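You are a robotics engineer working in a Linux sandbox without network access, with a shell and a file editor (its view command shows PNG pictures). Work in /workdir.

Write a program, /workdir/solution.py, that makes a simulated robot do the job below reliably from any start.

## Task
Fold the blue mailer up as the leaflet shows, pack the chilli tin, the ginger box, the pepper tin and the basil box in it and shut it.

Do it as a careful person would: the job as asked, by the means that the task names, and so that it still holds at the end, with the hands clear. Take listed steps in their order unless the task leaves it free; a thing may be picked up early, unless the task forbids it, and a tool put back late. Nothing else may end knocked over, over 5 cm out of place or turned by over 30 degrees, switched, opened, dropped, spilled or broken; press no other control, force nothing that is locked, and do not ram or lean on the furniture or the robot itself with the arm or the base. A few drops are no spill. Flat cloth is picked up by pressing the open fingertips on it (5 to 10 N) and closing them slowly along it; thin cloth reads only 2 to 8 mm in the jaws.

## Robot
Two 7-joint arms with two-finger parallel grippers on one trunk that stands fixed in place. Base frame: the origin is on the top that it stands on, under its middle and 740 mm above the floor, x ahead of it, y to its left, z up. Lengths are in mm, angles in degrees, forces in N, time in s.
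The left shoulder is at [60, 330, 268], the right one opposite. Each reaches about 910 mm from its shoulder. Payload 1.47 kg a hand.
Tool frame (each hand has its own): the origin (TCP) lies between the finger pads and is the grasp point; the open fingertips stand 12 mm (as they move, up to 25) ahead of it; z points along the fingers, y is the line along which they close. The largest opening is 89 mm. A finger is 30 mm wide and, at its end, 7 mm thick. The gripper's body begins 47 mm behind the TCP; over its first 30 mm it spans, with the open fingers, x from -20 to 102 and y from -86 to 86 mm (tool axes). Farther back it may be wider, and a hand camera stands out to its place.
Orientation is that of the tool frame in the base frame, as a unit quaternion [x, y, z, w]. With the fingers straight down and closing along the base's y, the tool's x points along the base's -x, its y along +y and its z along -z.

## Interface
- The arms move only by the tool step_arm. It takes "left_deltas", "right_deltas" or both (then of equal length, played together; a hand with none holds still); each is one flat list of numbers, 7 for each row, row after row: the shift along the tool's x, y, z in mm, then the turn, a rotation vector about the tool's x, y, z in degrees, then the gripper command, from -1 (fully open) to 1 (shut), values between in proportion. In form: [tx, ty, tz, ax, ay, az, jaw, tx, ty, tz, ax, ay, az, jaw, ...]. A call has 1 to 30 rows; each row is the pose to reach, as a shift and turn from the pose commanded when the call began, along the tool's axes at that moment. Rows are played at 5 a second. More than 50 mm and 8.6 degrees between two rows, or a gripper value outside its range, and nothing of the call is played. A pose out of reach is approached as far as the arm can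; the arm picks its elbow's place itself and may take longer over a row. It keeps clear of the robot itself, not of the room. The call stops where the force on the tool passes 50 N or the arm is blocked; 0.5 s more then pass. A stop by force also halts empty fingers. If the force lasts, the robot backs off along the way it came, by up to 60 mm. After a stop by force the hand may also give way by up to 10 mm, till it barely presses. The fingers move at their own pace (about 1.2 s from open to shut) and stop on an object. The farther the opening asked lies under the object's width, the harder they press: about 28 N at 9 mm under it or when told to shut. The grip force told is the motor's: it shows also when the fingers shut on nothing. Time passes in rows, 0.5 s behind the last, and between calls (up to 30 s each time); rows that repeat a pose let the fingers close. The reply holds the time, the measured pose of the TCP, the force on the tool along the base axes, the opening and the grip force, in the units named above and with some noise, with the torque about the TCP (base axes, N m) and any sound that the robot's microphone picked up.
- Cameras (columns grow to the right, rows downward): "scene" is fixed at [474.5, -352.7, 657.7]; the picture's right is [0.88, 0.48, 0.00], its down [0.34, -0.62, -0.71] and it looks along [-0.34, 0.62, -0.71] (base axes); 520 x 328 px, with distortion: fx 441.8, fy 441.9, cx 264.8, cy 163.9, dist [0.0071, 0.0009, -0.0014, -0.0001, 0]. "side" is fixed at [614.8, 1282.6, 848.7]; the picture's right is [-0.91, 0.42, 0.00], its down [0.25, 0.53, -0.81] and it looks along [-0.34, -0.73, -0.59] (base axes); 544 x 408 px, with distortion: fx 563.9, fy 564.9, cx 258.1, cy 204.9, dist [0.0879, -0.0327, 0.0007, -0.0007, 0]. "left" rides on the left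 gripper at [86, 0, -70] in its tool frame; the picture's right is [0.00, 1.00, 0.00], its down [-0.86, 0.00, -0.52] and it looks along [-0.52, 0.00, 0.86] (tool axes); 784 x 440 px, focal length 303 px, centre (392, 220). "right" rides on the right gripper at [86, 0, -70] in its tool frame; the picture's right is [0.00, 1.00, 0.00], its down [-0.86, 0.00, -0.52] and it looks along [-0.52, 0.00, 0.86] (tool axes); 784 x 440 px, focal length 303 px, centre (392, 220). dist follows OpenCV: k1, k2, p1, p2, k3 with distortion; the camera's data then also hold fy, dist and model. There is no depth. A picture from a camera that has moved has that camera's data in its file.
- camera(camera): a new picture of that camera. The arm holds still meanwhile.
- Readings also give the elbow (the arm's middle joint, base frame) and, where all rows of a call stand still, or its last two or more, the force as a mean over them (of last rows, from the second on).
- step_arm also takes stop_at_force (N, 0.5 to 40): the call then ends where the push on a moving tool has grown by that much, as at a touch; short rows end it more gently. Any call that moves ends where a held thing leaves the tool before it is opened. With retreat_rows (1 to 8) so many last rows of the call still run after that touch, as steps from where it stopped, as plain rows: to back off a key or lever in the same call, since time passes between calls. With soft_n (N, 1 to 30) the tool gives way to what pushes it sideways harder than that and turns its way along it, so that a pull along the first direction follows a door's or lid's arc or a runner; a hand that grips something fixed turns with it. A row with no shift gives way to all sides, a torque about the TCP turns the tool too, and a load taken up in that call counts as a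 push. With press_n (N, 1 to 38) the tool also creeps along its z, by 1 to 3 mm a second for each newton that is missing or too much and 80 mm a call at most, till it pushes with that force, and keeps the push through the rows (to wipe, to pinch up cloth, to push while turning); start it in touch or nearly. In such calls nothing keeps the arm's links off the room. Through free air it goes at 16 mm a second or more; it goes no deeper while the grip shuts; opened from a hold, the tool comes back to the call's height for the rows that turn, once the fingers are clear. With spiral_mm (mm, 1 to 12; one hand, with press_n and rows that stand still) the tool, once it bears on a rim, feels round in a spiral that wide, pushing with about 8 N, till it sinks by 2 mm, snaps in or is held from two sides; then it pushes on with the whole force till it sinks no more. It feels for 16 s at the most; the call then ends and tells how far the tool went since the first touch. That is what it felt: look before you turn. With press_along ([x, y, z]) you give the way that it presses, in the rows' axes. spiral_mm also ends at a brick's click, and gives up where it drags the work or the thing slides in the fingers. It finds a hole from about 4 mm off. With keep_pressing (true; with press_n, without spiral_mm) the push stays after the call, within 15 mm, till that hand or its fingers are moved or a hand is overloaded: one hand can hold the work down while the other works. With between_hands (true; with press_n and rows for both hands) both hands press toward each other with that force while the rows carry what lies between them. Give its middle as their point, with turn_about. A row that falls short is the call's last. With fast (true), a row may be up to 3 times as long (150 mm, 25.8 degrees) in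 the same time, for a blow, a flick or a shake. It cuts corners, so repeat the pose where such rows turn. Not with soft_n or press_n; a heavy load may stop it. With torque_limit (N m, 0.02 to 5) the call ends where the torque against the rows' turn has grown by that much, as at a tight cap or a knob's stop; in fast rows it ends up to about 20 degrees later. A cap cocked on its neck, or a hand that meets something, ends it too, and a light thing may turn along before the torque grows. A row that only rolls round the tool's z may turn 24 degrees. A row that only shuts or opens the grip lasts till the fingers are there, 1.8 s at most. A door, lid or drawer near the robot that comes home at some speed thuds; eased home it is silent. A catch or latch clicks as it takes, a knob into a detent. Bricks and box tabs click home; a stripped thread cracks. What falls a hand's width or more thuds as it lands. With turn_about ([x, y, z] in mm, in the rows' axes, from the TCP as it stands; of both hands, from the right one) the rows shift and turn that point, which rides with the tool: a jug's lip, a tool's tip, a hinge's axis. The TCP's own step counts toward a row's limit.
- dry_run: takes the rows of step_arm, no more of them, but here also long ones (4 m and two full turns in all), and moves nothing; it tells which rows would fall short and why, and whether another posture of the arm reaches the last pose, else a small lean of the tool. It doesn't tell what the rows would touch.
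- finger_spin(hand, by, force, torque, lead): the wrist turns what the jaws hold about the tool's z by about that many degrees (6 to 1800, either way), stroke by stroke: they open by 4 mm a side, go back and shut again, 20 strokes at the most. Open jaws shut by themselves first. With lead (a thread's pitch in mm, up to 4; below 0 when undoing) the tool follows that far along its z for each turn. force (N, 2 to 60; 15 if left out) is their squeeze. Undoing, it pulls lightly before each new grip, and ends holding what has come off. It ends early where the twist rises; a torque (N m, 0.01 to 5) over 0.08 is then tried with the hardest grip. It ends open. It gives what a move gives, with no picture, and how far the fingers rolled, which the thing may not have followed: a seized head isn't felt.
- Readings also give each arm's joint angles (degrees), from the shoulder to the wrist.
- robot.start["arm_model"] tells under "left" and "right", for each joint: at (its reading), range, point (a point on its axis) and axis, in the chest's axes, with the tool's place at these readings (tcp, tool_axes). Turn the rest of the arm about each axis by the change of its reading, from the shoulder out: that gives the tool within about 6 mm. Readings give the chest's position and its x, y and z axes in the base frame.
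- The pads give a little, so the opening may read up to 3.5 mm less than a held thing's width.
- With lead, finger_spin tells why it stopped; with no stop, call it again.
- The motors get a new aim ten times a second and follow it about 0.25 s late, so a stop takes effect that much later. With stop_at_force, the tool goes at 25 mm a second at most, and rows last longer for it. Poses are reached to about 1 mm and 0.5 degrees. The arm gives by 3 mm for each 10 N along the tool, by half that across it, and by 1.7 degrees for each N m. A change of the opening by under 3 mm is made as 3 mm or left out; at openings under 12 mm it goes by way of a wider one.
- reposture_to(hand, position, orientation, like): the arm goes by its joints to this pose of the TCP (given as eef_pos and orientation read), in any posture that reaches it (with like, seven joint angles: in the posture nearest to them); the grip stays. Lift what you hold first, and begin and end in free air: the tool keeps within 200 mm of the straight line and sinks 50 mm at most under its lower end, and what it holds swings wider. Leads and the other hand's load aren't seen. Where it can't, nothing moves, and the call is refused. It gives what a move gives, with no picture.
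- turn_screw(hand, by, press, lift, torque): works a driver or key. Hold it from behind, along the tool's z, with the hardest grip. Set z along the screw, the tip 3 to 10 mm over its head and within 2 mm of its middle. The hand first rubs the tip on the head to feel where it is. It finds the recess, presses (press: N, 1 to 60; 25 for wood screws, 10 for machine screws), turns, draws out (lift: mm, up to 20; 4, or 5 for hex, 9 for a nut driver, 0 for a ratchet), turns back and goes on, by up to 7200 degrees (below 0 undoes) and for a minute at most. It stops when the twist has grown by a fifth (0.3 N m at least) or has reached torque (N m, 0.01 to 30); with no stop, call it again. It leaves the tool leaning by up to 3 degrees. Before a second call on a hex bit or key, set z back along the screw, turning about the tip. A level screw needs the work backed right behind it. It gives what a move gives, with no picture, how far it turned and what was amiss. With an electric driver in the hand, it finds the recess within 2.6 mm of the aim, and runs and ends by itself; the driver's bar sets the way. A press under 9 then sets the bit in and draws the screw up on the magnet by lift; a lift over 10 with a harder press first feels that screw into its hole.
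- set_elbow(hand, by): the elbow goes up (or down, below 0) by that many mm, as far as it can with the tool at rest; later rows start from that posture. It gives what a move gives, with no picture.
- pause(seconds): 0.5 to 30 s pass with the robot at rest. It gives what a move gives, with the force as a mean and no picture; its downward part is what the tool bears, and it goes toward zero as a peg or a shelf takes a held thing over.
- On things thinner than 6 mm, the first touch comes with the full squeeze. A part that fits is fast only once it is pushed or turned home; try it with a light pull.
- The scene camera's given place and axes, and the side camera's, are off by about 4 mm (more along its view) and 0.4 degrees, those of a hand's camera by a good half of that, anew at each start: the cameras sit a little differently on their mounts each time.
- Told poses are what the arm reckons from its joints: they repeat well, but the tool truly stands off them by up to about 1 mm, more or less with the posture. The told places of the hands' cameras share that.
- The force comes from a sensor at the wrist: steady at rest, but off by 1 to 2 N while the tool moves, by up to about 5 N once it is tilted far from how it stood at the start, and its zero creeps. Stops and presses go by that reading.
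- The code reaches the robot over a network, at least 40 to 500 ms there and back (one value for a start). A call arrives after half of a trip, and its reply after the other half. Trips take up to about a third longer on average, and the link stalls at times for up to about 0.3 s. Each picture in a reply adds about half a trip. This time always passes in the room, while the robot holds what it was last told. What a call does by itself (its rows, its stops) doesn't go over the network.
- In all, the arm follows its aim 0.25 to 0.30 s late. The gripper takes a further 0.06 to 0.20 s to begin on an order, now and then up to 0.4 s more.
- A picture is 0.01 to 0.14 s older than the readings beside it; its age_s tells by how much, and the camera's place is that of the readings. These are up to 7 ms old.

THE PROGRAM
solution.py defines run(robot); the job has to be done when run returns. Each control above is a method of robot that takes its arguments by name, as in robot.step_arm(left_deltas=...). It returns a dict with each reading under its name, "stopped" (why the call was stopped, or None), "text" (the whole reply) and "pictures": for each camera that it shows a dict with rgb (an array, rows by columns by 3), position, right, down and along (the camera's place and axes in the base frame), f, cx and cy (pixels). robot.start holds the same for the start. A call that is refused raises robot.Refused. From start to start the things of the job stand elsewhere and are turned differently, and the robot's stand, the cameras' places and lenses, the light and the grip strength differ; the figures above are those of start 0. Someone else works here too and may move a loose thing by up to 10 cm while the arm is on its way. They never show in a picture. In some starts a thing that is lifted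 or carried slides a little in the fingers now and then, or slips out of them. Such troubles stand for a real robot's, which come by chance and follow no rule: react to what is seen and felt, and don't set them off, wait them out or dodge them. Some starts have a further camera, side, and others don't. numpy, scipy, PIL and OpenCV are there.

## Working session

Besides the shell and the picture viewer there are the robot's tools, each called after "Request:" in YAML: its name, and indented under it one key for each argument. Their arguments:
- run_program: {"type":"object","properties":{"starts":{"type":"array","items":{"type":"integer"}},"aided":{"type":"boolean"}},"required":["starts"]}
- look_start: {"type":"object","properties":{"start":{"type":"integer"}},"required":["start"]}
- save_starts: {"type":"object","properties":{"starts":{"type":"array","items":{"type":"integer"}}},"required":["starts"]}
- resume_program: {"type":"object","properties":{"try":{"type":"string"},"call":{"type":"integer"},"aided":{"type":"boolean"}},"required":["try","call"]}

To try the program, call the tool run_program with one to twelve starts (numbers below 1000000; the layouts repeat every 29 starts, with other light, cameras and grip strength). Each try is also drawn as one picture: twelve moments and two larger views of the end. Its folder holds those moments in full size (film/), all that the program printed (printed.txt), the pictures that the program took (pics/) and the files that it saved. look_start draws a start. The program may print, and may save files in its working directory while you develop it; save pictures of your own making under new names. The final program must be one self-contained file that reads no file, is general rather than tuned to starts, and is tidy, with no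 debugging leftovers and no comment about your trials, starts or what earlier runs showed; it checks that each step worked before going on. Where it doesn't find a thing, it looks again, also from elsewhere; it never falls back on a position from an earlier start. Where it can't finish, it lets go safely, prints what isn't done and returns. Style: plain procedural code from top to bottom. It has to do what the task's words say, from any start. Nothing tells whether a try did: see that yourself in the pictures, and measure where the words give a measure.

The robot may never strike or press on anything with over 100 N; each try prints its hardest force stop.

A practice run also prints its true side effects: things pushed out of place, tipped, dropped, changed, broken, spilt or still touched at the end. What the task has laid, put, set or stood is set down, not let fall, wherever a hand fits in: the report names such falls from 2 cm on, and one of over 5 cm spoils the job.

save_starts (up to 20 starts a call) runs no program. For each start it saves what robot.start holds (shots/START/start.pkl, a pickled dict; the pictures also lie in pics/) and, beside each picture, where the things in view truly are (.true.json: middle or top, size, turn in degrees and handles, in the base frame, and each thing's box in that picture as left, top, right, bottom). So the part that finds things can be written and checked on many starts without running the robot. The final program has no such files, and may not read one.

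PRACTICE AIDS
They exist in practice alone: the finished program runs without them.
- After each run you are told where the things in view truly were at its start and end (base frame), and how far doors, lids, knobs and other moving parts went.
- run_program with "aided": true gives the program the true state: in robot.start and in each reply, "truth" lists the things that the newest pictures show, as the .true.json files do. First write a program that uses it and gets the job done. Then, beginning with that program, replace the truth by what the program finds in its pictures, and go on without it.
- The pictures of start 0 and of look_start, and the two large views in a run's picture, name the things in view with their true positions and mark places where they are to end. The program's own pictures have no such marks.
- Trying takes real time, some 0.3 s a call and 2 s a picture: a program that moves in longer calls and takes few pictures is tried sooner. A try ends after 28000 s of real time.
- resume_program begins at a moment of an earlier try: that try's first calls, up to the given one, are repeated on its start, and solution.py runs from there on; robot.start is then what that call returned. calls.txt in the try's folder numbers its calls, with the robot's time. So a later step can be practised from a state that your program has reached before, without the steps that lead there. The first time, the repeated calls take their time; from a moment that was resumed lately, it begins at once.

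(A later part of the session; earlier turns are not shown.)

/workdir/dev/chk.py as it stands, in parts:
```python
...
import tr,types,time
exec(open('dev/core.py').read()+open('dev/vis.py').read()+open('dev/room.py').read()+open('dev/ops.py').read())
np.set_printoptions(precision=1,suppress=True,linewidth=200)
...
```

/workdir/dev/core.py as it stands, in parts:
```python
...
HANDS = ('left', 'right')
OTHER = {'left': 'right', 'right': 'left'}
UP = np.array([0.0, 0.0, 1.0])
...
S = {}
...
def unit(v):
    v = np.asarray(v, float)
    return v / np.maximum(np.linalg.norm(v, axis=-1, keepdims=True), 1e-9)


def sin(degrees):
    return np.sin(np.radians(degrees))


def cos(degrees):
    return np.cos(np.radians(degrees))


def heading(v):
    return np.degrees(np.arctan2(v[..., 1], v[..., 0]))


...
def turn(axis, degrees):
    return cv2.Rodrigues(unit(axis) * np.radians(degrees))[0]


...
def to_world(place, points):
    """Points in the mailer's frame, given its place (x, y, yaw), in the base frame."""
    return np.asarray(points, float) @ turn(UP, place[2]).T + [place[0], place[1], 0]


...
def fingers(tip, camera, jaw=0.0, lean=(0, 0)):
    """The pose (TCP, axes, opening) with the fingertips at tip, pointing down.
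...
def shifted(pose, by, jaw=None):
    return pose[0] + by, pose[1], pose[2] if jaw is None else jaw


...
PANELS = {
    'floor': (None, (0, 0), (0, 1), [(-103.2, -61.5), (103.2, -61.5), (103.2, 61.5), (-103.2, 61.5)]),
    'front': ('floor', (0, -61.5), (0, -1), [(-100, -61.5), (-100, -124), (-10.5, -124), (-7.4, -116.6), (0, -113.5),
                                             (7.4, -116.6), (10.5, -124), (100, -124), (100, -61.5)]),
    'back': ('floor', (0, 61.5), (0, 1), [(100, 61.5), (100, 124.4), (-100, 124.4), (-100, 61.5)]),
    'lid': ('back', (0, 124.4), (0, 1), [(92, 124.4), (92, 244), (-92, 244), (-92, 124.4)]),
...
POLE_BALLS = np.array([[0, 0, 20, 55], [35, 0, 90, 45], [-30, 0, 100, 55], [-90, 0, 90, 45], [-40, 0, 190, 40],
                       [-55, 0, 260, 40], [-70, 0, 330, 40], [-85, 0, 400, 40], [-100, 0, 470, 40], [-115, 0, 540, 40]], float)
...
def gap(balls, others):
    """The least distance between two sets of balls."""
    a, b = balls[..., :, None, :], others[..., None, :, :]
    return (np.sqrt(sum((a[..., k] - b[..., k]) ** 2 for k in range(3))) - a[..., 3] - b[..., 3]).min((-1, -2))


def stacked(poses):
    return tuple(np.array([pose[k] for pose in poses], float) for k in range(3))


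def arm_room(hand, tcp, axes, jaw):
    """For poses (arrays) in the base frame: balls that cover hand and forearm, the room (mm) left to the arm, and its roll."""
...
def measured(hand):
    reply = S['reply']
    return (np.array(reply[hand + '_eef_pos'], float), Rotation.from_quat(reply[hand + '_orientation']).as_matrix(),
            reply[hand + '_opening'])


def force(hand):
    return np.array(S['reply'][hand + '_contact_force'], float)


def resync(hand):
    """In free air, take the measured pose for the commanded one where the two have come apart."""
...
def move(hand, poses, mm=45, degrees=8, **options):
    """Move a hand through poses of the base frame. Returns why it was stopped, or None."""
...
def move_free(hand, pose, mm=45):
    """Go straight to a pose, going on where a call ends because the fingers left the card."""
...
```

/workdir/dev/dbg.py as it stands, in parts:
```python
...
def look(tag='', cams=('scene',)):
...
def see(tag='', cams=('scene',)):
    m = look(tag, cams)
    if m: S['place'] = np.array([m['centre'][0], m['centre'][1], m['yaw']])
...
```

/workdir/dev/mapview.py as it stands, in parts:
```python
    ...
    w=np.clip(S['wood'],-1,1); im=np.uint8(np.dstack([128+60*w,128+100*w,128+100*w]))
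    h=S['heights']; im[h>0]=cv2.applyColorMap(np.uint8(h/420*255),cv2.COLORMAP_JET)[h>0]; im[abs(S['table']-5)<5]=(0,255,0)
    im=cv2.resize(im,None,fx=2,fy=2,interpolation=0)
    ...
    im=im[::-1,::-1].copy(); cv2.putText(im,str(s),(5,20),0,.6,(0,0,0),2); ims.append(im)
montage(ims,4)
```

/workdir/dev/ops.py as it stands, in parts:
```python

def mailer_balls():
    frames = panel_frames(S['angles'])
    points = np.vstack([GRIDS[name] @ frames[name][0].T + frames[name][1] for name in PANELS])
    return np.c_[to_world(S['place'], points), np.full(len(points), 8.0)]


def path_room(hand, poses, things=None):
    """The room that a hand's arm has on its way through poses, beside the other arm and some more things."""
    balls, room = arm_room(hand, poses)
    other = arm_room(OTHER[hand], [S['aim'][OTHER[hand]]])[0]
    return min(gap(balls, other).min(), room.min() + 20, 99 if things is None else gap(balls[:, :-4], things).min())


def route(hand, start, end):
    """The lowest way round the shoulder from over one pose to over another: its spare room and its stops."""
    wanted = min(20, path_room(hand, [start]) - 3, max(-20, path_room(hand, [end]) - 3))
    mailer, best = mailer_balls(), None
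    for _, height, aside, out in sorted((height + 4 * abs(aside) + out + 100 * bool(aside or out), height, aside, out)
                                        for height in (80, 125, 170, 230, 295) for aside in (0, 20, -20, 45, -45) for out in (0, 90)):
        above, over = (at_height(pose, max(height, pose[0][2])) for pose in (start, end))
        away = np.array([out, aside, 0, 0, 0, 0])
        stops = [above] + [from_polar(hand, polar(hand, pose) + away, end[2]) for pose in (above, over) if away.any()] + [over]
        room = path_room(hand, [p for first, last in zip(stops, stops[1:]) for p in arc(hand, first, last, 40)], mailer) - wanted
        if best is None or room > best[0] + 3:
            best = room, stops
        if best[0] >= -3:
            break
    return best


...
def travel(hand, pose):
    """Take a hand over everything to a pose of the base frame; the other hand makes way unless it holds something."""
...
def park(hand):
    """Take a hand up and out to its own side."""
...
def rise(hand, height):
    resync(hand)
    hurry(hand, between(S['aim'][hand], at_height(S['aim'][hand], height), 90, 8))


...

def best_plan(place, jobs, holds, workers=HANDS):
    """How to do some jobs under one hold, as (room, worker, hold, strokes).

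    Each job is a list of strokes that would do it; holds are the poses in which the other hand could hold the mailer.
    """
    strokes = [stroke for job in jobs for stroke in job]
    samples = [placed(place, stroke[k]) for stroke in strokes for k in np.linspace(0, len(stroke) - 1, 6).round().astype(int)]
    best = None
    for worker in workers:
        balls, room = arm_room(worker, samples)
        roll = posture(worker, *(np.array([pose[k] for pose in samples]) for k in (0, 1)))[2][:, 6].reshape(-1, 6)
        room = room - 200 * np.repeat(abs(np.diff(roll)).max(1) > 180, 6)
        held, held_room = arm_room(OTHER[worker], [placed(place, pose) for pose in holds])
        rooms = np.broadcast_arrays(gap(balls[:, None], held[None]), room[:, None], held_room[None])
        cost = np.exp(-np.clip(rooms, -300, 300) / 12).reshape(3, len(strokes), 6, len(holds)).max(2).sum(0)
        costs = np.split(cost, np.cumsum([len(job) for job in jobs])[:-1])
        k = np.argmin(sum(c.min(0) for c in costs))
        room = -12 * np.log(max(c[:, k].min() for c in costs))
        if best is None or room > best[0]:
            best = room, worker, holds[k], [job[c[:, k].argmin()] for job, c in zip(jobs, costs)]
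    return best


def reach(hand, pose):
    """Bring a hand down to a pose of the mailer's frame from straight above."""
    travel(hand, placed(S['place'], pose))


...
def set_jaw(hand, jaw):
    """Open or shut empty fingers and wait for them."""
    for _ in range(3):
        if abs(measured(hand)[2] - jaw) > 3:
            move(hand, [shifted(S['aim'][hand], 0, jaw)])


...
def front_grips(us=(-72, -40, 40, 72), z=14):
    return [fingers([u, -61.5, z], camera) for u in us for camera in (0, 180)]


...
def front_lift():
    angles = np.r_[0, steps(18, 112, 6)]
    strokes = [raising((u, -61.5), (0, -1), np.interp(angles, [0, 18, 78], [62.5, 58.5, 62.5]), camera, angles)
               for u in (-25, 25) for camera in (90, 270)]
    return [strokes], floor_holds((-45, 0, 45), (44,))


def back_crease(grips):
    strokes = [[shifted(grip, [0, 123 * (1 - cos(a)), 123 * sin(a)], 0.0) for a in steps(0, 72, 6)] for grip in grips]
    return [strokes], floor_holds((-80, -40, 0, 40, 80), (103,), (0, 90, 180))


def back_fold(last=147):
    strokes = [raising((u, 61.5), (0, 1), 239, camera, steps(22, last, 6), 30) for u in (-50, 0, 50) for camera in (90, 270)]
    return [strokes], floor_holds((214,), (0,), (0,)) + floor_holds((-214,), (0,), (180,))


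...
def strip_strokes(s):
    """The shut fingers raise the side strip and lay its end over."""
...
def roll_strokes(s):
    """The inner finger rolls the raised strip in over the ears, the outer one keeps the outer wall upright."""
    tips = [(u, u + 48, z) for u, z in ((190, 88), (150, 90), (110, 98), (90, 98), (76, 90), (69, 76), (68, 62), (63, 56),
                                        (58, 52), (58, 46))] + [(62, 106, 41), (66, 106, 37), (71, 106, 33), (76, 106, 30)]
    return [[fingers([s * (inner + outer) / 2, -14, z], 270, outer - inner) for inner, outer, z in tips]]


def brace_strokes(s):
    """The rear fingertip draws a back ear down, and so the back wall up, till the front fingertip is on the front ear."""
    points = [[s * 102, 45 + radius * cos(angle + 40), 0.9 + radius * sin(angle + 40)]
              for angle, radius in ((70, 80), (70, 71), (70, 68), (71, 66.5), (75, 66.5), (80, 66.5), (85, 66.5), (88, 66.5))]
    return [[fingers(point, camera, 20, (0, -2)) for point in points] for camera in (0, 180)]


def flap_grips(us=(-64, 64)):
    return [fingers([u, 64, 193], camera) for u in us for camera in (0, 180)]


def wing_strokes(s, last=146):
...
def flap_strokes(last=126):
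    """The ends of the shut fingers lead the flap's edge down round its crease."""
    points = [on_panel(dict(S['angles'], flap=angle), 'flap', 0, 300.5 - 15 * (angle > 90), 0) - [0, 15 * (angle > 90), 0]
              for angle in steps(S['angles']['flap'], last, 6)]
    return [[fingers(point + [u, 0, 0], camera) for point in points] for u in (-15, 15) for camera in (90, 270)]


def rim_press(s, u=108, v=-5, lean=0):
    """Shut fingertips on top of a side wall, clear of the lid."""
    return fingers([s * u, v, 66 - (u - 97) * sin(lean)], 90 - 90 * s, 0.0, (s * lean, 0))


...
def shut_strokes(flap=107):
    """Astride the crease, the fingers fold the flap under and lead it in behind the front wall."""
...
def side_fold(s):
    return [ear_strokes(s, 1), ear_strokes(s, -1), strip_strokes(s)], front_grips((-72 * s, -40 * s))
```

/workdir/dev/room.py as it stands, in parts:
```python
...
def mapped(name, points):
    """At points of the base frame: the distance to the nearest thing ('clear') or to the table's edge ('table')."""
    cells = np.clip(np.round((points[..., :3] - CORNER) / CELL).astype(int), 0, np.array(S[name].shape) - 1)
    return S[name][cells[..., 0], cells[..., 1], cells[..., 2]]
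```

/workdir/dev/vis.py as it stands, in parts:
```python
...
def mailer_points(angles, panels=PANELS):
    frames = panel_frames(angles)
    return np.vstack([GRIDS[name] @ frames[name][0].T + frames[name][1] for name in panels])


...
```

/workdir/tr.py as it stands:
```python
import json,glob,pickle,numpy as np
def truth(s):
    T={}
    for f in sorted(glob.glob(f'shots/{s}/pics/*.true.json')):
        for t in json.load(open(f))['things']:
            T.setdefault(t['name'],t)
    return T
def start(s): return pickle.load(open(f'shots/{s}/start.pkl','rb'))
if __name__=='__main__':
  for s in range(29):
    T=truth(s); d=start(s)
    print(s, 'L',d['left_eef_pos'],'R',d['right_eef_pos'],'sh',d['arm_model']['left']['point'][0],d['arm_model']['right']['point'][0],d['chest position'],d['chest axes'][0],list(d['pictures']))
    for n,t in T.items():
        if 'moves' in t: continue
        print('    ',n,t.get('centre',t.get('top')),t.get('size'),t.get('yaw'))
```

View /tmp/m.png

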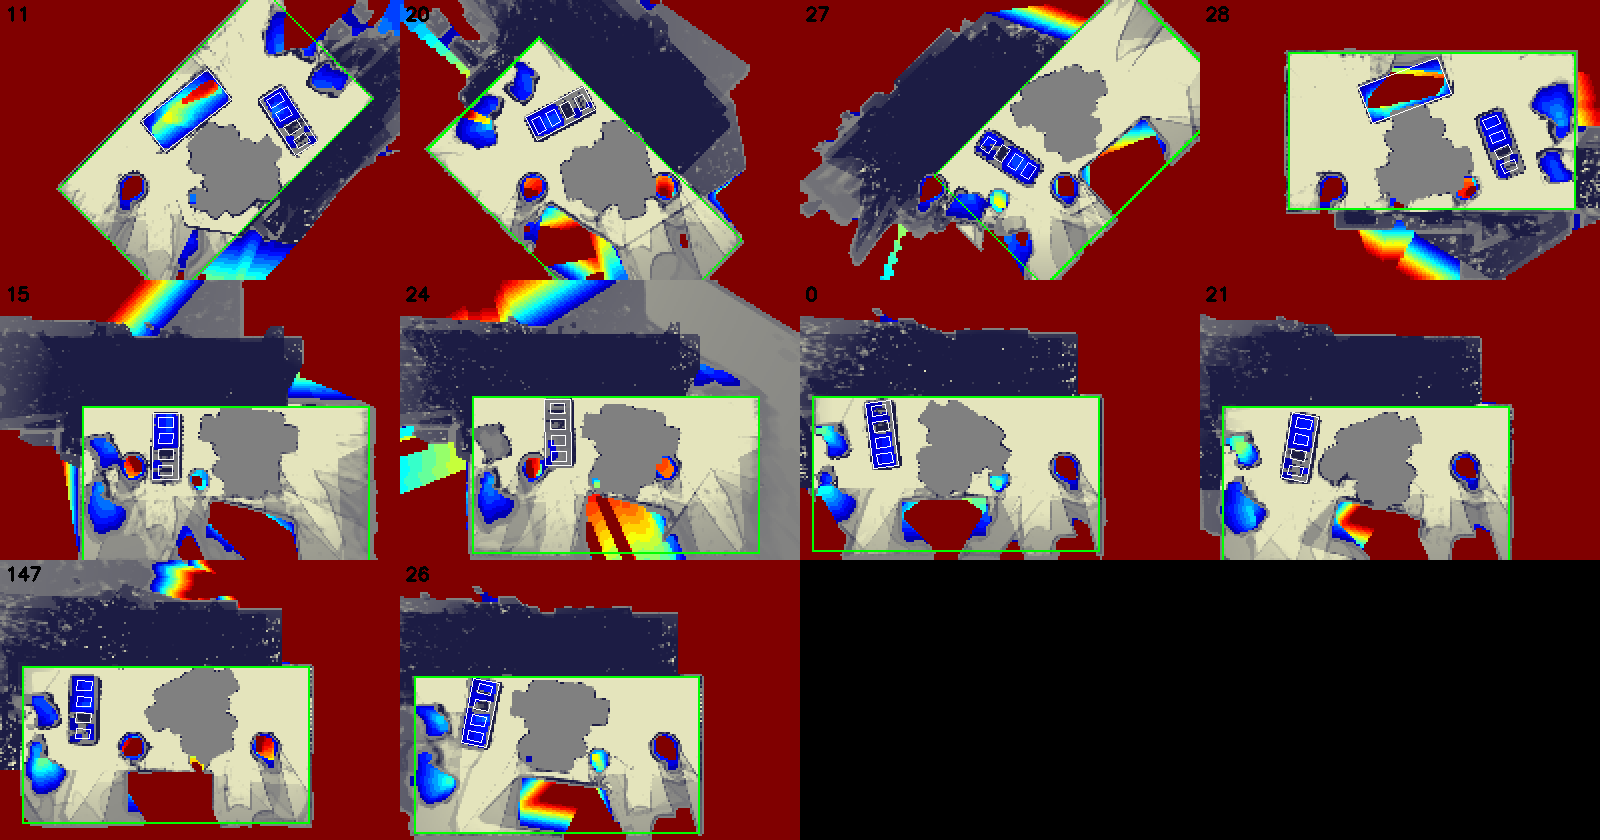

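```bash
cd /workdir && sed -i "s/abs(S\['table'\]-5)/abs(S['table'][...,0]-5)/; s/montage(ims,4)/montage(ims,4,(300,210))/" dev/mapview.py && python dev/mapview.py
```

```text
11 [ 111.9 -209.1  -46. ] {'scene': 0.04, 'right': 0.07, 'left': 0.06, 'side': 0.11} 1.2
20 [ 153.7 -122.4   12. ] {'scene': -0.07, 'right': -0.0, 'left': -0.07, 'side': -0.03} 1.2
27 [ 496.5 -297.7  111.6] {'scene': 0.13, 'right': 0.07, 'left': 0.12, 'side': 0.05} 1.2
28 [ 147.7 -129.   -75.5] {'scene': 0.02, 'right': 0.01, 'left': 0.03, 'side': -0.02} 1.1
15 [ 225.  -252.3   82.7] {'scene': 0.04, 'right': 0.02, 'left': 0.04, 'side': 0.17} 1.1
24 [ 230.6 -156.8   79.6] {'scene': -0.06, 'right': -0.02, 'left': -0.02, 'side': 0.02} 1.1
0 [212.5 170.6  56.4] {'scene': 0.0, 'right': -0.13, 'left': 0.02, 'side': -0.12} 1.0
21 [168.5 130.3 109.7] {'scene': -0.08, 'right': -0.04, 'left': 0.02, 'side': -0.1} 1.1
147 [296.3  36.2 116.8] {'scene': -0.03, 'right': -0.04, 'left': -0.06, 'side': -0.13} 1.0
26 [256.1 196.4  84.2] {'scene': 0.0, 'right': 0.0, 'left': 0.05, 'side': 0.03} 1.1
```

View /tmp/m.png

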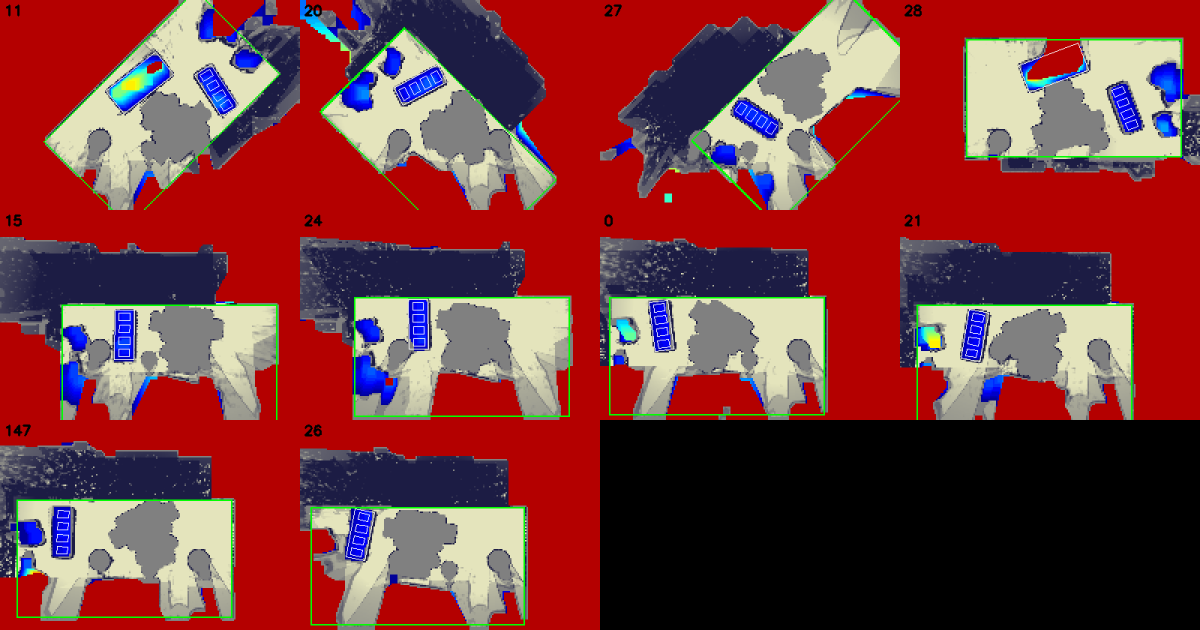

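```bash
cd /workdir && cat > dev/plan.py <<'EOF'


# ---------------------------------------------------------------- where to work
# A task is (jobs, holds): each job is a list of strokes that would do it, and holds are the poses in which the other hand
# could hold the mailer meanwhile.

SPACING = np.array([20.0, 20.0, 10.0])
FLOOR_CORNERS = np.array([[u, v, 0.0] for u in (-100, 100) for v in (-60, 60)])


def points_at(places, points):
    """Points of the mailer's frame in the base frame, for each of many places."""
    c, s = cos(places[:, 2:]), sin(places[:, 2:])
    return np.dstack([places[:, :1] + c * points[:, 0] - s * points[:, 1], places[:, 1:2] + s * points[:, 0] + c * points[:, 1],
                      0 * c + points[:, 2]])


def poses_at(places, poses):
    tcp, axes, jaw = stacked(poses)
    return points_at(places, tcp), Rotation.from_rotvec(np.radians(places[:, 2:]) * UP).as_matrix()[:, None] @ axes, jaw


def task_ways(places, task, worker):
    """For each place: the room that the best way of doing a task leaves, and the numbers of its hold and its strokes."""
    (jobs, holds), count = task, len(places)
    samples = [stroke[k] for job in jobs for stroke in job for k in np.linspace(0, len(stroke) - 1, 6).round().astype(int)]
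    balls, room, roll = arm_room(worker, *poses_at(places, samples))
    room = room.reshape(count, -1, 6).min(2) - 200 * (abs(np.diff(roll.reshape(count, -1, 6))).max(2) > 180)
    held, held_room, _ = arm_room(OTHER[worker], *poses_at(places, holds))
    held_room = np.minimum(held_room, 2 * mapped('table', held[..., 0, :]) - 10)
    apart = np.zeros(room.shape + (len(holds),))
    hopeful = np.minimum(room.max(1), held_room.max(1)) > -40
    apart[hopeful] = gap(balls[hopeful, :, None], held[hopeful, None]).reshape(-1, room.shape[1], 6, len(holds)).min(2)
    cost = sum(np.exp(-np.clip(part, -300, 300) / 8) for part in (apart, room[:, :, None], held_room[:, None]))
    costs = np.split(cost, np.cumsum([len(job) for job in jobs])[:-1], 1)
    hold = sum(part.min(1) for part in costs).argmin(1)
    costs = [part[np.arange(count), :, hold] for part in costs]
    return -8 * np.log(np.max([part.min(1) for part in costs], 0)), hold, np.array([part.argmin(1) for part in costs]).T


def task_rooms(places, task, worker):
    return np.hstack([task_ways(places[k:k + 16], task, worker)[0] for k in range(0, len(places), 16)])


def mailer_room(places, angles):
    """For each place, how far each of the mailer's points is from other things and from the robot's stand."""
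    points = points_at(places, mailer_points(angles)[::2])
    feet = [np.linalg.norm(points[..., :2] - foot[:2], axis=-1) - 65 for foot in (POLE_BALLS[0], *S['shoulder'].values())]
    return np.min(feet + [mapped('clear', points)], 0)
EOF
cat >> dev/chk.py <<'EOF'
exec(open('dev/plan.py').read())
def load(s):
    S.clear(); S.update(pickle.load(open(f'maps/{s}.pkl','rb')))
EOF
cat > /tmp/c.py <<'EOF'
exec(open('dev/chk.py').read())
A0=dict.fromkeys(PANELS,0.); A1=dict(A0,front=90); A2=dict(A1,back=72)
A7=dict(A0,front=90,back=89,**{n+' '+k:a for n in HANDS for k,a in (('outer',90),('top',90),('inner',90),('front ear',90),('back ear',90))})
def tasks():
    S['angles']=dict(A7,flap=24); fs=flap_strokes(); S['angles']=dict(A7,flap=69,lid=8); ss=shut_strokes()
    T={'lift':(A0,front_lift()),'crease':(A1,back_crease(front_grips((-40,40)))),'fold':(A1,back_fold())}
    for s in (1,-1):
        T[f'side{s}']=(A2,side_fold(s))
        T[f'brace{s}']=(A2,([brace_strokes(-s)],front_grips((72*s,40*s))))
        T[f'roll{s}']=(A2,([roll_strokes(s)],[st[-1] for st in brace_strokes(-s)]))
        T[f'wall{s}']=(A2,([strip_strokes(s),roll_strokes(s)],front_grips((-72*s,-40*s))))
        T[f'wing{s}']=(A7,([wing_strokes(s)],flap_grips((-64*s,))))
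    T['shut']=(A7,([fs,ss],[rim_press(s,113,-22,14) for s in (1,-1)]))
    return T
if __name__=='__main__':
  for s in map(int,sys.argv[1:]):
    load(s); P=np.stack(np.mgrid[100:700:30,-600:601:30,-180:180:20],-1).reshape(-1,3).astype(float)
    P=P[mapped('table',points_at(P,FLOOR_CORNERS)).min(1)>0]; print('==',s,S['place'],'lift here',[round(task_rooms(S['place'][None],front_lift(),h)[0]) for h in HANDS]); t=time.time()
    for n,(A,task) in tasks().items():
        Q=P[mailer_room(P,A).min(1)>0]; o=f'{n:8s}{len(Q):5d}'
        for h in HANDS:
            r=task_rooms(Q,task,h); o+=f' | {h[0]} {r.max():4.0f} {Q[r.argmax()].astype(int)} n>10:{(r>10).sum():3d}'
        print(o)
    print(time.time()-t)
EOF
(python /tmp/c.py 0 > /tmp/o1 &  python /tmp/c.py 11 > /tmp/o2; wait); cat /tmp/o1 /tmp/o2
```

```text
== 0 [212.5 170.6  56.4] lift here [-30, -47]
lift      395 | l   24 [280   0 140] n>10: 46 | r   24 [280   0  40] n>10: 50
crease    522 | l   41 [ 310   90 -180] n>10:124 | r   41 [310 -90   0] n>10:139
fold      522 | l   59 [280   0 -60] n>10: 84 | r   57 [ 250    0 -120] n>10: 85
side1     868 | l   30 [ 310 -210   80] n>10: 43 | r   22 [250  30 -40] n>10: 15
brace1    868 | l   42 [310  60   0] n>10:165 | r   44 [ 310    0 -180] n>10:254
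roll1     868 | l   46 [ 310 -150  120] n>10: 93 | r   47 [ 310  150 -120] n>10: 52
wall1     868 | l   34 [ 310 -120   80] n>10:100 | r   15 [310  60 -80] n>10:  3
wing1    2119 | l   46 [ 310  -30 -180] n>10: 37 | r   44 [280 -60   0] n>10:119
side-1    868 | l   22 [ 250  -30 -140] n>10: 16 | r   30 [310 210 100] n>10: 31
brace-1   868 | l   44 [310   0   0] n>10:257 | r   42 [ 310  -60 -180] n>10:162
roll-1    868 | l   45 [ 310 -120  -60] n>10: 49 | r   54 [310 150  60] n>10:102
wall-1    868 | l   15 [ 310  -60 -100] n>10:  4 | r   34 [310 120 100] n>10: 96
wing-1   2119 | l   44 [ 280   60 -180] n>10:117 | r   46 [310  30   0] n>10: 35
shut     2119 | l   17 [ 310   90 -180] n>10: 90 | r   17 [310 -90   0] n>10: 91
14.72718596458435
== 11 [ 111.9 -209.1  -46. ] lift here [-79, -90]Traceback (most recent call last):
  File "/tmp/c.py", line 22, in <module>
    r=task_rooms(Q,task,h); o+=f' | {h[0]} {r.max():4.0f} {Q[r.argmax()].astype(int)} n>10:{(r>10).sum():3d}'
  File "<string>", line 42, in task_rooms
    return _nx.concatenate(arrs, 1, dtype=dtype, casting=casting)
           ~~~~~~~~~~~~~~~^^^^^^^^^^^^^^^^^^^^^^^^^^^^^^^^^^^^^^^
ValueError: need at least one array to concatenate
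```

```bash
cd /workdir && grep -il drag dev/*.py runs/*/log.txt runs/*/printed.txt; grep -n -i -B3 -A6 drag dev/e*.py dev/m[1-4].py dev/ops_old.py | cut -c1-220 | head -60
cat > /tmp/d.py <<'EOF'
exec(open('dev/chk.py').read())
load(0); S['clear']=np.full((1,1,1),999.); S['table']=S['clear']
o=[]
for s in range(29):
    t=tr.truth(s)['blue mailer']; p=np.array([[*t['centre'][:2],t['yaw']]])
    o.append(f"{s}:{p[0].astype(int)} {[round(task_rooms(p,front_lift(),h)[0]) for h in HANDS]}")
print('; '.join(o))
EOF
python /tmp/d.py
```

```text
0:[214 170  56] [-31, -46]; 1:[277 184  96] [0, -16]; 2:[296  37 117] [24, -6]; 3:[258 160  91] [1, -14]; 4:[200 175  76] [-10, -35]; 5:[229 147 108] [16, -20]; 6:[177 145  53] [-22, -40]; 7:[311 229  95] [-14, -14]; 8:[214 189  81] [-11, -36]; 9:[193 136 118] [-4, -27]; 10:[260 200 110] [10, -30]; 11:[ 111 -209  -46] [-78, -89]; 12:[278 186  77] [-21, -15]; 13:[245 150  90] [4, -15]; 14:[300 233  89] [-21, -24]; 15:[ 226 -252   83] [-61, -17]; 16:[286 195 115] [16, -30]; 17:[219 118  55] [-23, -4]; 18:[282 146  76] [-15, -3]; 19:[230 187  74] [-19, -33]; 20:[ 153 -122   12] [-38, -78]; 21:[168 130 110] [-4, -21]; 22:[249 153 123] [15, -35]; 23:[251 170  78] [-14, -15]; 24:[ 230 -156   80] [-22, 13]; 25:[159 117  64] [-4, -9]; 26:[256 196  84] [-14, -23]; 27:[ 498 -298  112] [-75, -53]; 28:[ 149 -129  -75] [-24, -46]
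```

```bash
cd /workdir && python - <<'EOF'
s=open('dev/ops.py').read()
a=s.index('def mailer_balls'); b=s.index('def route')
s=s[:a]+'''def mailer_balls():
    points = to_world(S['place'], mailer_points(S['angles']))
    return np.c_[points, np.full(len(points), 8.0)]


def path_room(hand, poses, things=None):
    """The room that a hand's arm has on its way through poses, beside the other arm and some more things."""
    balls, room, _ = arm_room(hand, *stacked(poses))
    other = arm_room(OTHER[hand], *S['aim'][OTHER[hand]])[0]
    return min(gap(balls, other).min(), room.min() + 20, 99 if things is None else gap(balls[:, :-4], things).min())


'''+s[b:]
a=s.index('def best_plan'); b=s.index('def reach(')
s=s[:a]+s[b:]
open('dev/ops.py','w').write(s)
EOF
cat > b.sh <<'EOF'
#!/bin/bash
cd /workdir; cat dev/core.py dev/vis.py dev/room.py dev/plan.py dev/ops.py dev/dbg.py dev/h.py dev/$1.py > solution.py
EOF
cat > dev/m11.py <<'EOF'
def main():
    see('start',('scene','side')); 
    for h in HANDS: rise(h,335)
    c=to_world(S['place'],[0,75,0]); h='left' if c[1]<0 else 'right'; park(OTHER[h])
    if S['place'][0]>280: V=[(n,j,mm,d,a) for n,j,mm in ((3,80,8),(8,80,8),(25,80,8),(25,80,25),(25,80,3),(25,0,8)) for d,a in (((60,0),0),((-60,0),0),((0,0),-24))]
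    else: V=[(25,80,8,70*unit(np.array([300,0,0])-c)[:2],0)]*3+[(25,80,8,(0,0),24)]
    for n,jaw,mm,d,a in V:
        d=np.r_[d,0.]; p0=S['place'].copy(); c=to_world(p0,[0,75,3])-d/4
        cam=heading(c-S['shoulder'][h])
        g=fingers(c,cam,jaw); travel(h,shifted(g,15*UP)); set_jaw(h,jaw); resync(h); move(h,[shifted(g,3*UP)],8)
        move(h,[S['aim'][h]]*5,press_n=n); z=S['aim'][h]; f0=force(h)
        st=move(h,[(z[0]+d,turn(UP,a)@z[1],jaw)],mm,mm/3,press_n=n); f=force(h)
        move_free(h,shifted(measured(h),15*UP,jaw),12); 
        m=look('',(h,))
        if m: S['place']=np.array([*m['centre'][:2],m['yaw']])
        print('DRAG',n,jaw,mm,d,a,'->',to_world(S['place'],[0,75,0])-to_world(p0,[0,75,0]),S['place'][2]-p0[2],f0,f,st)
EOF
./b.sh m11; python dev/mock.py 2 | tail -2
```

```text
DRAG 25 0 8 [-60.   0.   0.] 0 -> [0. 0. 0.] 0.0 [0. 0. 0.] [0. 0. 0.] None
DRAG 25 0 8 [0. 0. 0.] -24 -> [0. 0. 0.] 0.0 [0. 0. 0.] [0. 0. 0.] None
```

Request:
run_program:
  starts: [2,0,11]
  aided: true

```text
start 2: the program ran to its end; ended at 164 s after 120 calls; force stops 7, the hardest at 57 N; side effects: parcel back is still touched; picture: runs/035_start2/film.png
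truly, at the start (base frame, mm): blue mailer middle [296.0, 37.0, 2.0], turned 117.0 degrees; chilli tin middle [126.0, 580.0, 15.0], turned -92.0 degrees; blue mailer inside top [292.0, 35.0, 3.0], turned 117.0 degrees; ginger box middle [206.0, 577.0, 15.0], turned -92.0 degrees; pepper tin middle [286.0, 575.0, 15.0], turned -92.0 degrees; basil box middle [366.0, 572.0, 15.0], turned -92.0 degrees; blue checked towel middle [-26.0, 793.0, 16.0], its own corners [[108.0, 782.0, 1.0], [63.0, 856.0, 5.0], [-166.0, 781.0, 3.0], [-64.0, 656.0, 1.0]], 30% lying open; blue mailer left front ear middle [435.0, -35.0, 2.0], turned to -0.0 degrees (shut 90.0, open 0.0); blue mailer front wall middle [378.0, 79.0, 2.0], turned to 0.0 degrees (shut 90.0, open 0.0); blue mailer left outer wall middle [357.0, -84.0, 2.0], turned to 0.0 degrees (shut 90.0, open 0.0); green napkin middle [253.0, 786.0, 18.0], its own corners [[283.0, 770.0, 1.0], [293.0, 891.0, 10.0], [157.0, 781.0, 51.0], [183.0, 709.0, 1.0]], 30% lying open; blue mailer left wall top middle [373.0, -115.0, 2.0], turned to 0.0 degrees (shut 90.0, open 0.0); blue mailer left inner wall middle [388.0, -145.0, 2.0], turned to 0.0 degrees (shut 90.0, open 0.0); blue mailer right front ear middle [320.0, 192.0, 2.0], turned to -0.0 degrees (shut 90.0, open 0.0); white parts tray middle [246.0, 576.0, 6.0], turned -92.0 degrees; blue mailer left back ear middle [272.0, -118.0, 2.0], turned to 0.0 degrees (shut 90.0, open 0.0)
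truly, at the end (base frame, mm): blue mailer middle [376.0, 81.0, 2.0], turned 113.0 degrees; chilli tin middle [126.0, 580.0, 15.0], turned -92.0 degrees; blue mailer inside top [372.0, 79.0, 3.0], turned 113.0 degrees; ginger box middle [206.0, 577.0, 15.0], turned -92.0 degrees; pepper tin middle [286.0, 575.0, 15.0], turned -92.0 degrees; basil box middle [366.0, 572.0, 15.0], turned -92.0 degrees; blue mailer back wall middle [290.0, 44.0, 2.0], turned to -0.0 degrees (shut 90.0, open 0.0); blue mailer lid middle [206.0, 9.0, 2.0], turned to 0.0 degrees (shut 90.0, open 0.0); blue mailer right back ear middle [241.0, 162.0, 2.0], turned to 1.1 degrees (shut 90.0, open 0.0); blue mailer left back ear middle [341.0, -72.0, 2.0], turned to 1.3 degrees (shut 90.0, open 0.0); blue mailer right outer wall middle [323.0, 205.0, 2.0], turned to 0.1 degrees (shut 90.0, open 0.0); blue mailer left outer wall middle [429.0, -43.0, 2.0], turned to 0.1 degrees (shut 90.0, open 0.0); blue mailer right lid wing middle [160.0, 114.0, 2.0], turned to 1.2 degrees (shut 90.0, open 0.0); blue mailer left lid wing middle [250.0, -98.0, 2.0], turned to 1.0 degrees (shut 90.0, open 0.0); blue mailer front wall middle [461.0, 117.0, 2.0], turned to 0.1 degrees (shut 90.0, open 0.0); blue mailer right wall top middle [309.0, 237.0, 2.0], turned to -0.0 degrees (shut 90.0, open 0.0)
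truly, parts that move: blue mailer left front ear turns from 90 (shut) to 0 (open) degrees: -0 at the start, -0 to -0 on the way, -0 at the end; blue mailer front wall turns from 90 (shut) to 0 (open) degrees: 0 at the start, 0 to 0.1 on the way, 0.1 at the end; blue mailer left outer wall turns from 90 (shut) to 0 (open) degrees: 0 at the start, 0 to 0.6 on the way, 0.1 at the end; blue mailer left wall top turns from 90 (shut) to 0 (open) degrees: 0 at the start, -0.1 to 0 on the way, -0 at the end; blue mailer left inner wall turns from 90 (shut) to 0 (open) degrees: 0 at the start, 0 to 0 on the way, 0 at the end; blue mailer right front ear turns from 90 (shut) to 0 (open) degrees: -0 at the start, -0 to -0 on the way, -0 at the end; blue mailer left back ear turns from 90 (shut) to 0 (open) degrees: 0 at the start, 0 to 1.4 on the way, 1.3 at the end; blue mailer back wall turns from 90 (shut) to 0 (open) degrees: -0 at the start, -0 to 0.1 on the way, -0 at the end

start 0: the program ran to its end; ended at 43 s after 33 calls; force stops 1, the hardest at 50 N; side effects: parcel is still touched; parcel back is still touched; picture: runs/035_start0/film.png
truly, at the start (base frame, mm): blue mailer middle [214.0, 170.0, 2.0], turned 56.0 degrees; chilli tin middle [342.0, 600.0, 15.0], turned 97.0 degrees; blue mailer inside top [211.0, 172.0, 3.0], turned 56.0 degrees; ginger box middle [262.0, 590.0, 15.0], turned 97.0 degrees; pepper tin middle [183.0, 580.0, 15.0], turned 97.0 degrees; basil box middle [103.0, 570.0, 15.0], turned 97.0 degrees; green napkin middle [203.0, 836.0, 18.0], its own corners [[233.0, 820.0, 1.0], [243.0, 941.0, 10.0], [107.0, 831.0, 51.0], [133.0, 759.0, 1.0]], 30% lying open; blue checked towel middle [-76.0, 843.0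, 16.0], its own corners [[58.0, 832.0, 1.0], [13.0, 906.0, 5.0], [-216.0, 831.0, 3.0], [-114.0, 706.0, 1.0]], 30% lying open; white parts tray middle [223.0, 585.0, 6.0], turned 97.0 degrees; blue mailer front wall middle [291.0, 119.0, 2.0], turned to 0.0 degrees (shut 90.0, open 0.0); blue mailer right front ear middle [361.0, 226.0, 2.0], turned to -0.0 degrees (shut 90.0, open 0.0); blue mailer left front ear middle [220.0, 13.0, 2.0], turned to -0.0 degrees (shut 90.0, open 0.0); blue mailer right outer wall middle [289.0, 283.0, 2.0], turned to 0.0 degrees (shut 90.0, open 0.0); blue mailer right wall top middle [308.0, 312.0, 2.0], turned to 0.0 degrees (shut 90.0, open 0.0); blue mailer left outer wall middle [139.0, 58.0, 2.0], turned to 0.0 degrees (shut 90.0, open 0.0); blue mailer right inner wall middle [327.0, 340.0, 2.0], turned to 0.0 degrees (shut 90.0, open 0.0)
truly, at the end (base frame, mm): blue mailer middle [291.0, 128.0, 2.0], turned 60.0 degrees; chilli tin middle [342.0, 600.0, 15.0], turned 97.0 degrees; blue mailer inside top [288.0, 130.0, 3.0], turned 60.0 degrees; ginger box middle [262.0, 590.0, 15.0], turned 97.0 degrees; pepper tin middle [183.0, 580.0, 15.0], turned 97.0 degrees; basil box middle [103.0, 570.0, 15.0], turned 97.0 degrees; blue mailer back wall middle [210.0, 174.0, 2.0], turned to -0.0 degrees (shut 90.0, open 0.0); blue mailer lid middle [131.0, 219.0, 2.0], turned to 0.1 degrees (shut 90.0, open 0.0); blue mailer right back ear middle [275.0, 284.0, 2.0], turned to 0.9 degrees (shut 90.0, open 0.0); blue mailer left back ear middle [148.0, 63.0, 2.0], turned to 1.3 degrees (shut 90.0, open 0.0); blue mailer right outer wall middle [358.0, 245.0, 2.0], turned to 0.1 degrees (shut 90.0, open 0.0); blue mailer right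 lid wing middle [188.0, 320.0, 2.0], turned to 0.7 degrees (shut 90.0, open 0.0); blue mailer left outer wall middle [224.0, 11.0, 2.0], turned to 0.1 degrees (shut 90.0, open 0.0); blue mailer left lid wing middle [73.0, 120.0, 2.0], turned to 1.2 degrees (shut 90.0, open 0.0); blue mailer front wall middle [372.0, 82.0, 2.0], turned to 0.2 degrees (shut 90.0, open 0.0); blue mailer right wall top middle [376.0, 275.0, 2.0], turned to -0.1 degrees (shut 90.0, open 0.0)
truly, parts that move: blue mailer front wall turns from 90 (shut) to 0 (open) degrees: 0 at the start, 0 to 0.2 on the way, 0.2 at the end; blue mailer right front ear turns from 90 (shut) to 0 (open) degrees: -0 at the start, -0 to -0 on the way, 0 at the end; blue mailer left front ear turns from 90 (shut) to 0 (open) degrees: -0 at the start, -0 to 0.3 on the way, 0.3 at the end; blue mailer right outer wall turns from 90 (shut) to 0 (open) degrees: 0 at the start, 0 to 0.4 on the way, 0.1 at the end; blue mailer right wall top turns from 90 (shut) to 0 (open) degrees: 0 at the start, -0.1 to 0 on the way, -0.1 at the end; blue mailer left outer wall turns from 90 (shut) to 0 (open) degrees: 0 at the start, 0 to 0.3 on the way, 0.1 at the end; blue mailer right inner wall turns from 90 (shut) to 0 (open) degrees: 0 at the start, 0 to 0 on the way, 0 at the end; blue mailer back wall turns from 90 (shut) to 0 (open) degrees: -0 at the start, -0 to -0 on the way, -0 at the end

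start 11: the program ran to its end; ended at 47 s after 31 calls; force stops 1, the hardest at 50 N; side effects: parcel is still touched; parcel back is still touched; picture: runs/035_start11/film.png
truly, at the start (base frame, mm): blue mailer middle [111.0, -209.0, 2.0], turned -46.0 degrees; chilli tin middle [291.0, -513.0, 15.0], turned -57.0 degrees; blue mailer inside top [114.0, -206.0, 3.0], turned -46.0 degrees; ginger box middle [358.0, -469.0, 15.0], turned -57.0 degrees; pepper tin middle [425.0, -425.0, 15.0], turned -57.0 degrees; basil box middle [492.0, -382.0, 15.0], turned -57.0 degrees; white parts tray middle [391.0, -447.0, 6.0], turned -57.0 degrees; blue mailer right inner wall middle [253.0, -356.0, 2.0], turned to 0.0 degrees (shut 90.0, open 0.0); blue mailer right wall top middle [229.0, -331.0, 2.0], turned to 0.0 degrees (shut 90.0, open 0.0); mailer leaflet middle [442.0, 63.0, 133.0], turned -52.0 degrees; blue mailer right outer wall middle [205.0, -306.0, 2.0], turned to 0.0 degrees (shut 90.0, open 0.0); blue mailer right front ear middle [134.0, -364.0, 2.0], turned to -0.0 degrees (shut 90.0, open 0.0); blue mailer right back ear middle [265.0, -237.0, 2.0], turned to 0.0 degrees (shut 90.0, open 0.0); blue mailer tuck flap middle [307.0, -20.0, 2.0], turned to -0.0 degrees (shut 90.0, open 0.0); blue mailer right lid wing middle [324.0, -163.0, 2.0], turned to 0.0 degrees (shut 90.0, open 0.0); blue mailer lid middle [244.0, -81.0, 2.0], turned to -0.0 degrees (shut 90.0, open 0.0)
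truly, at the end (base frame, mm): blue mailer middle [167.0, -149.0, 2.0], turned -51.0 degrees; chilli tin middle [291.0, -513.0, 15.0], turned -57.0 degrees; blue mailer inside top [170.0, -146.0, 3.0], turned -51.0 degrees; ginger box middle [358.0, -469.0, 15.0], turned -57.0 degrees; pepper tin middle [425.0, -425.0, 15.0], turned -57.0 degrees; basil box middle [492.0, -382.0, 15.0], turned -57.0 degrees; blue mailer back wall middle [240.0, -90.0, 2.0], turned to -0.0 degrees (shut 90.0, open 0.0); blue mailer lid middle [310.0, -32.0, 2.0], turned to 0.0 degrees (shut 90.0, open 0.0); blue mailer right back ear middle [319.0, -190.0, 2.0], turned to 0.6 degrees (shut 90.0, open 0.0); blue mailer left back ear middle [158.0, 8.0, 2.0], turned to 1.1 degrees (shut 90.0, open 0.0); blue mailer right outer wall middle [253.0, -253.0, 2.0], turned to 0.2 degrees (shut 90.0, open 0.0); blue mailer right lid wing middle [384.0, -121.0, 2.0], turned to 0.4 degrees (shut 90.0, open 0.0); blue mailer left outer wall middle [82.0, -44.0, 2.0], turned to 0.1 degrees (shut 90.0, open 0.0); blue mailer left lid wing middle [238.0, 58.0, 2.0], turned to 1.0 degrees (shut 90.0, open 0.0); blue mailer front wall middle [95.0, -207.0, 2.0], turned to 0.2 degrees (shut 90.0, open 0.0); blue mailer right wall top middle [275.0, -280.0, 2.0], turned to -0.2 degrees (shut 90.0, open 0.0)
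truly, parts that move: blue mailer right inner wall turns from 90 (shut) to 0 (open) degrees: 0 at the start, 0 to 0 on the way, 0 at the end; blue mailer right wall top turns from 90 (shut) to 0 (open) degrees: 0 at the start, -0.2 to 0 on the way, -0.2 at the end; blue mailer right outer wall turns from 90 (shut) to 0 (open) degrees: 0 at the start, 0 to 0.4 on the way, 0.2 at the end; blue mailer right front ear turns from 90 (shut) to 0 (open) degrees: -0 at the start, -0 to -0 on the way, -0 at the end; blue mailer right back ear turns from 90 (shut) to 0 (open) degrees: 0 at the start, 0 to 0.6 on the way, 0.6 at the end; blue mailer tuck flap turns from 90 (shut) to 0 (open) degrees: -0 at the start, -0 to -0 on the way, -0 at the end; blue mailer right lid wing turns from 90 (shut) to 0 (open) degrees: 0 at the start, 0 to 0.4 on the way, 0.4 at the end; blue mailer lid turns from 90 (shut) to 0 (open) degrees: -0 at the start, -0 to 0.1 on the way, 0 at the end
```

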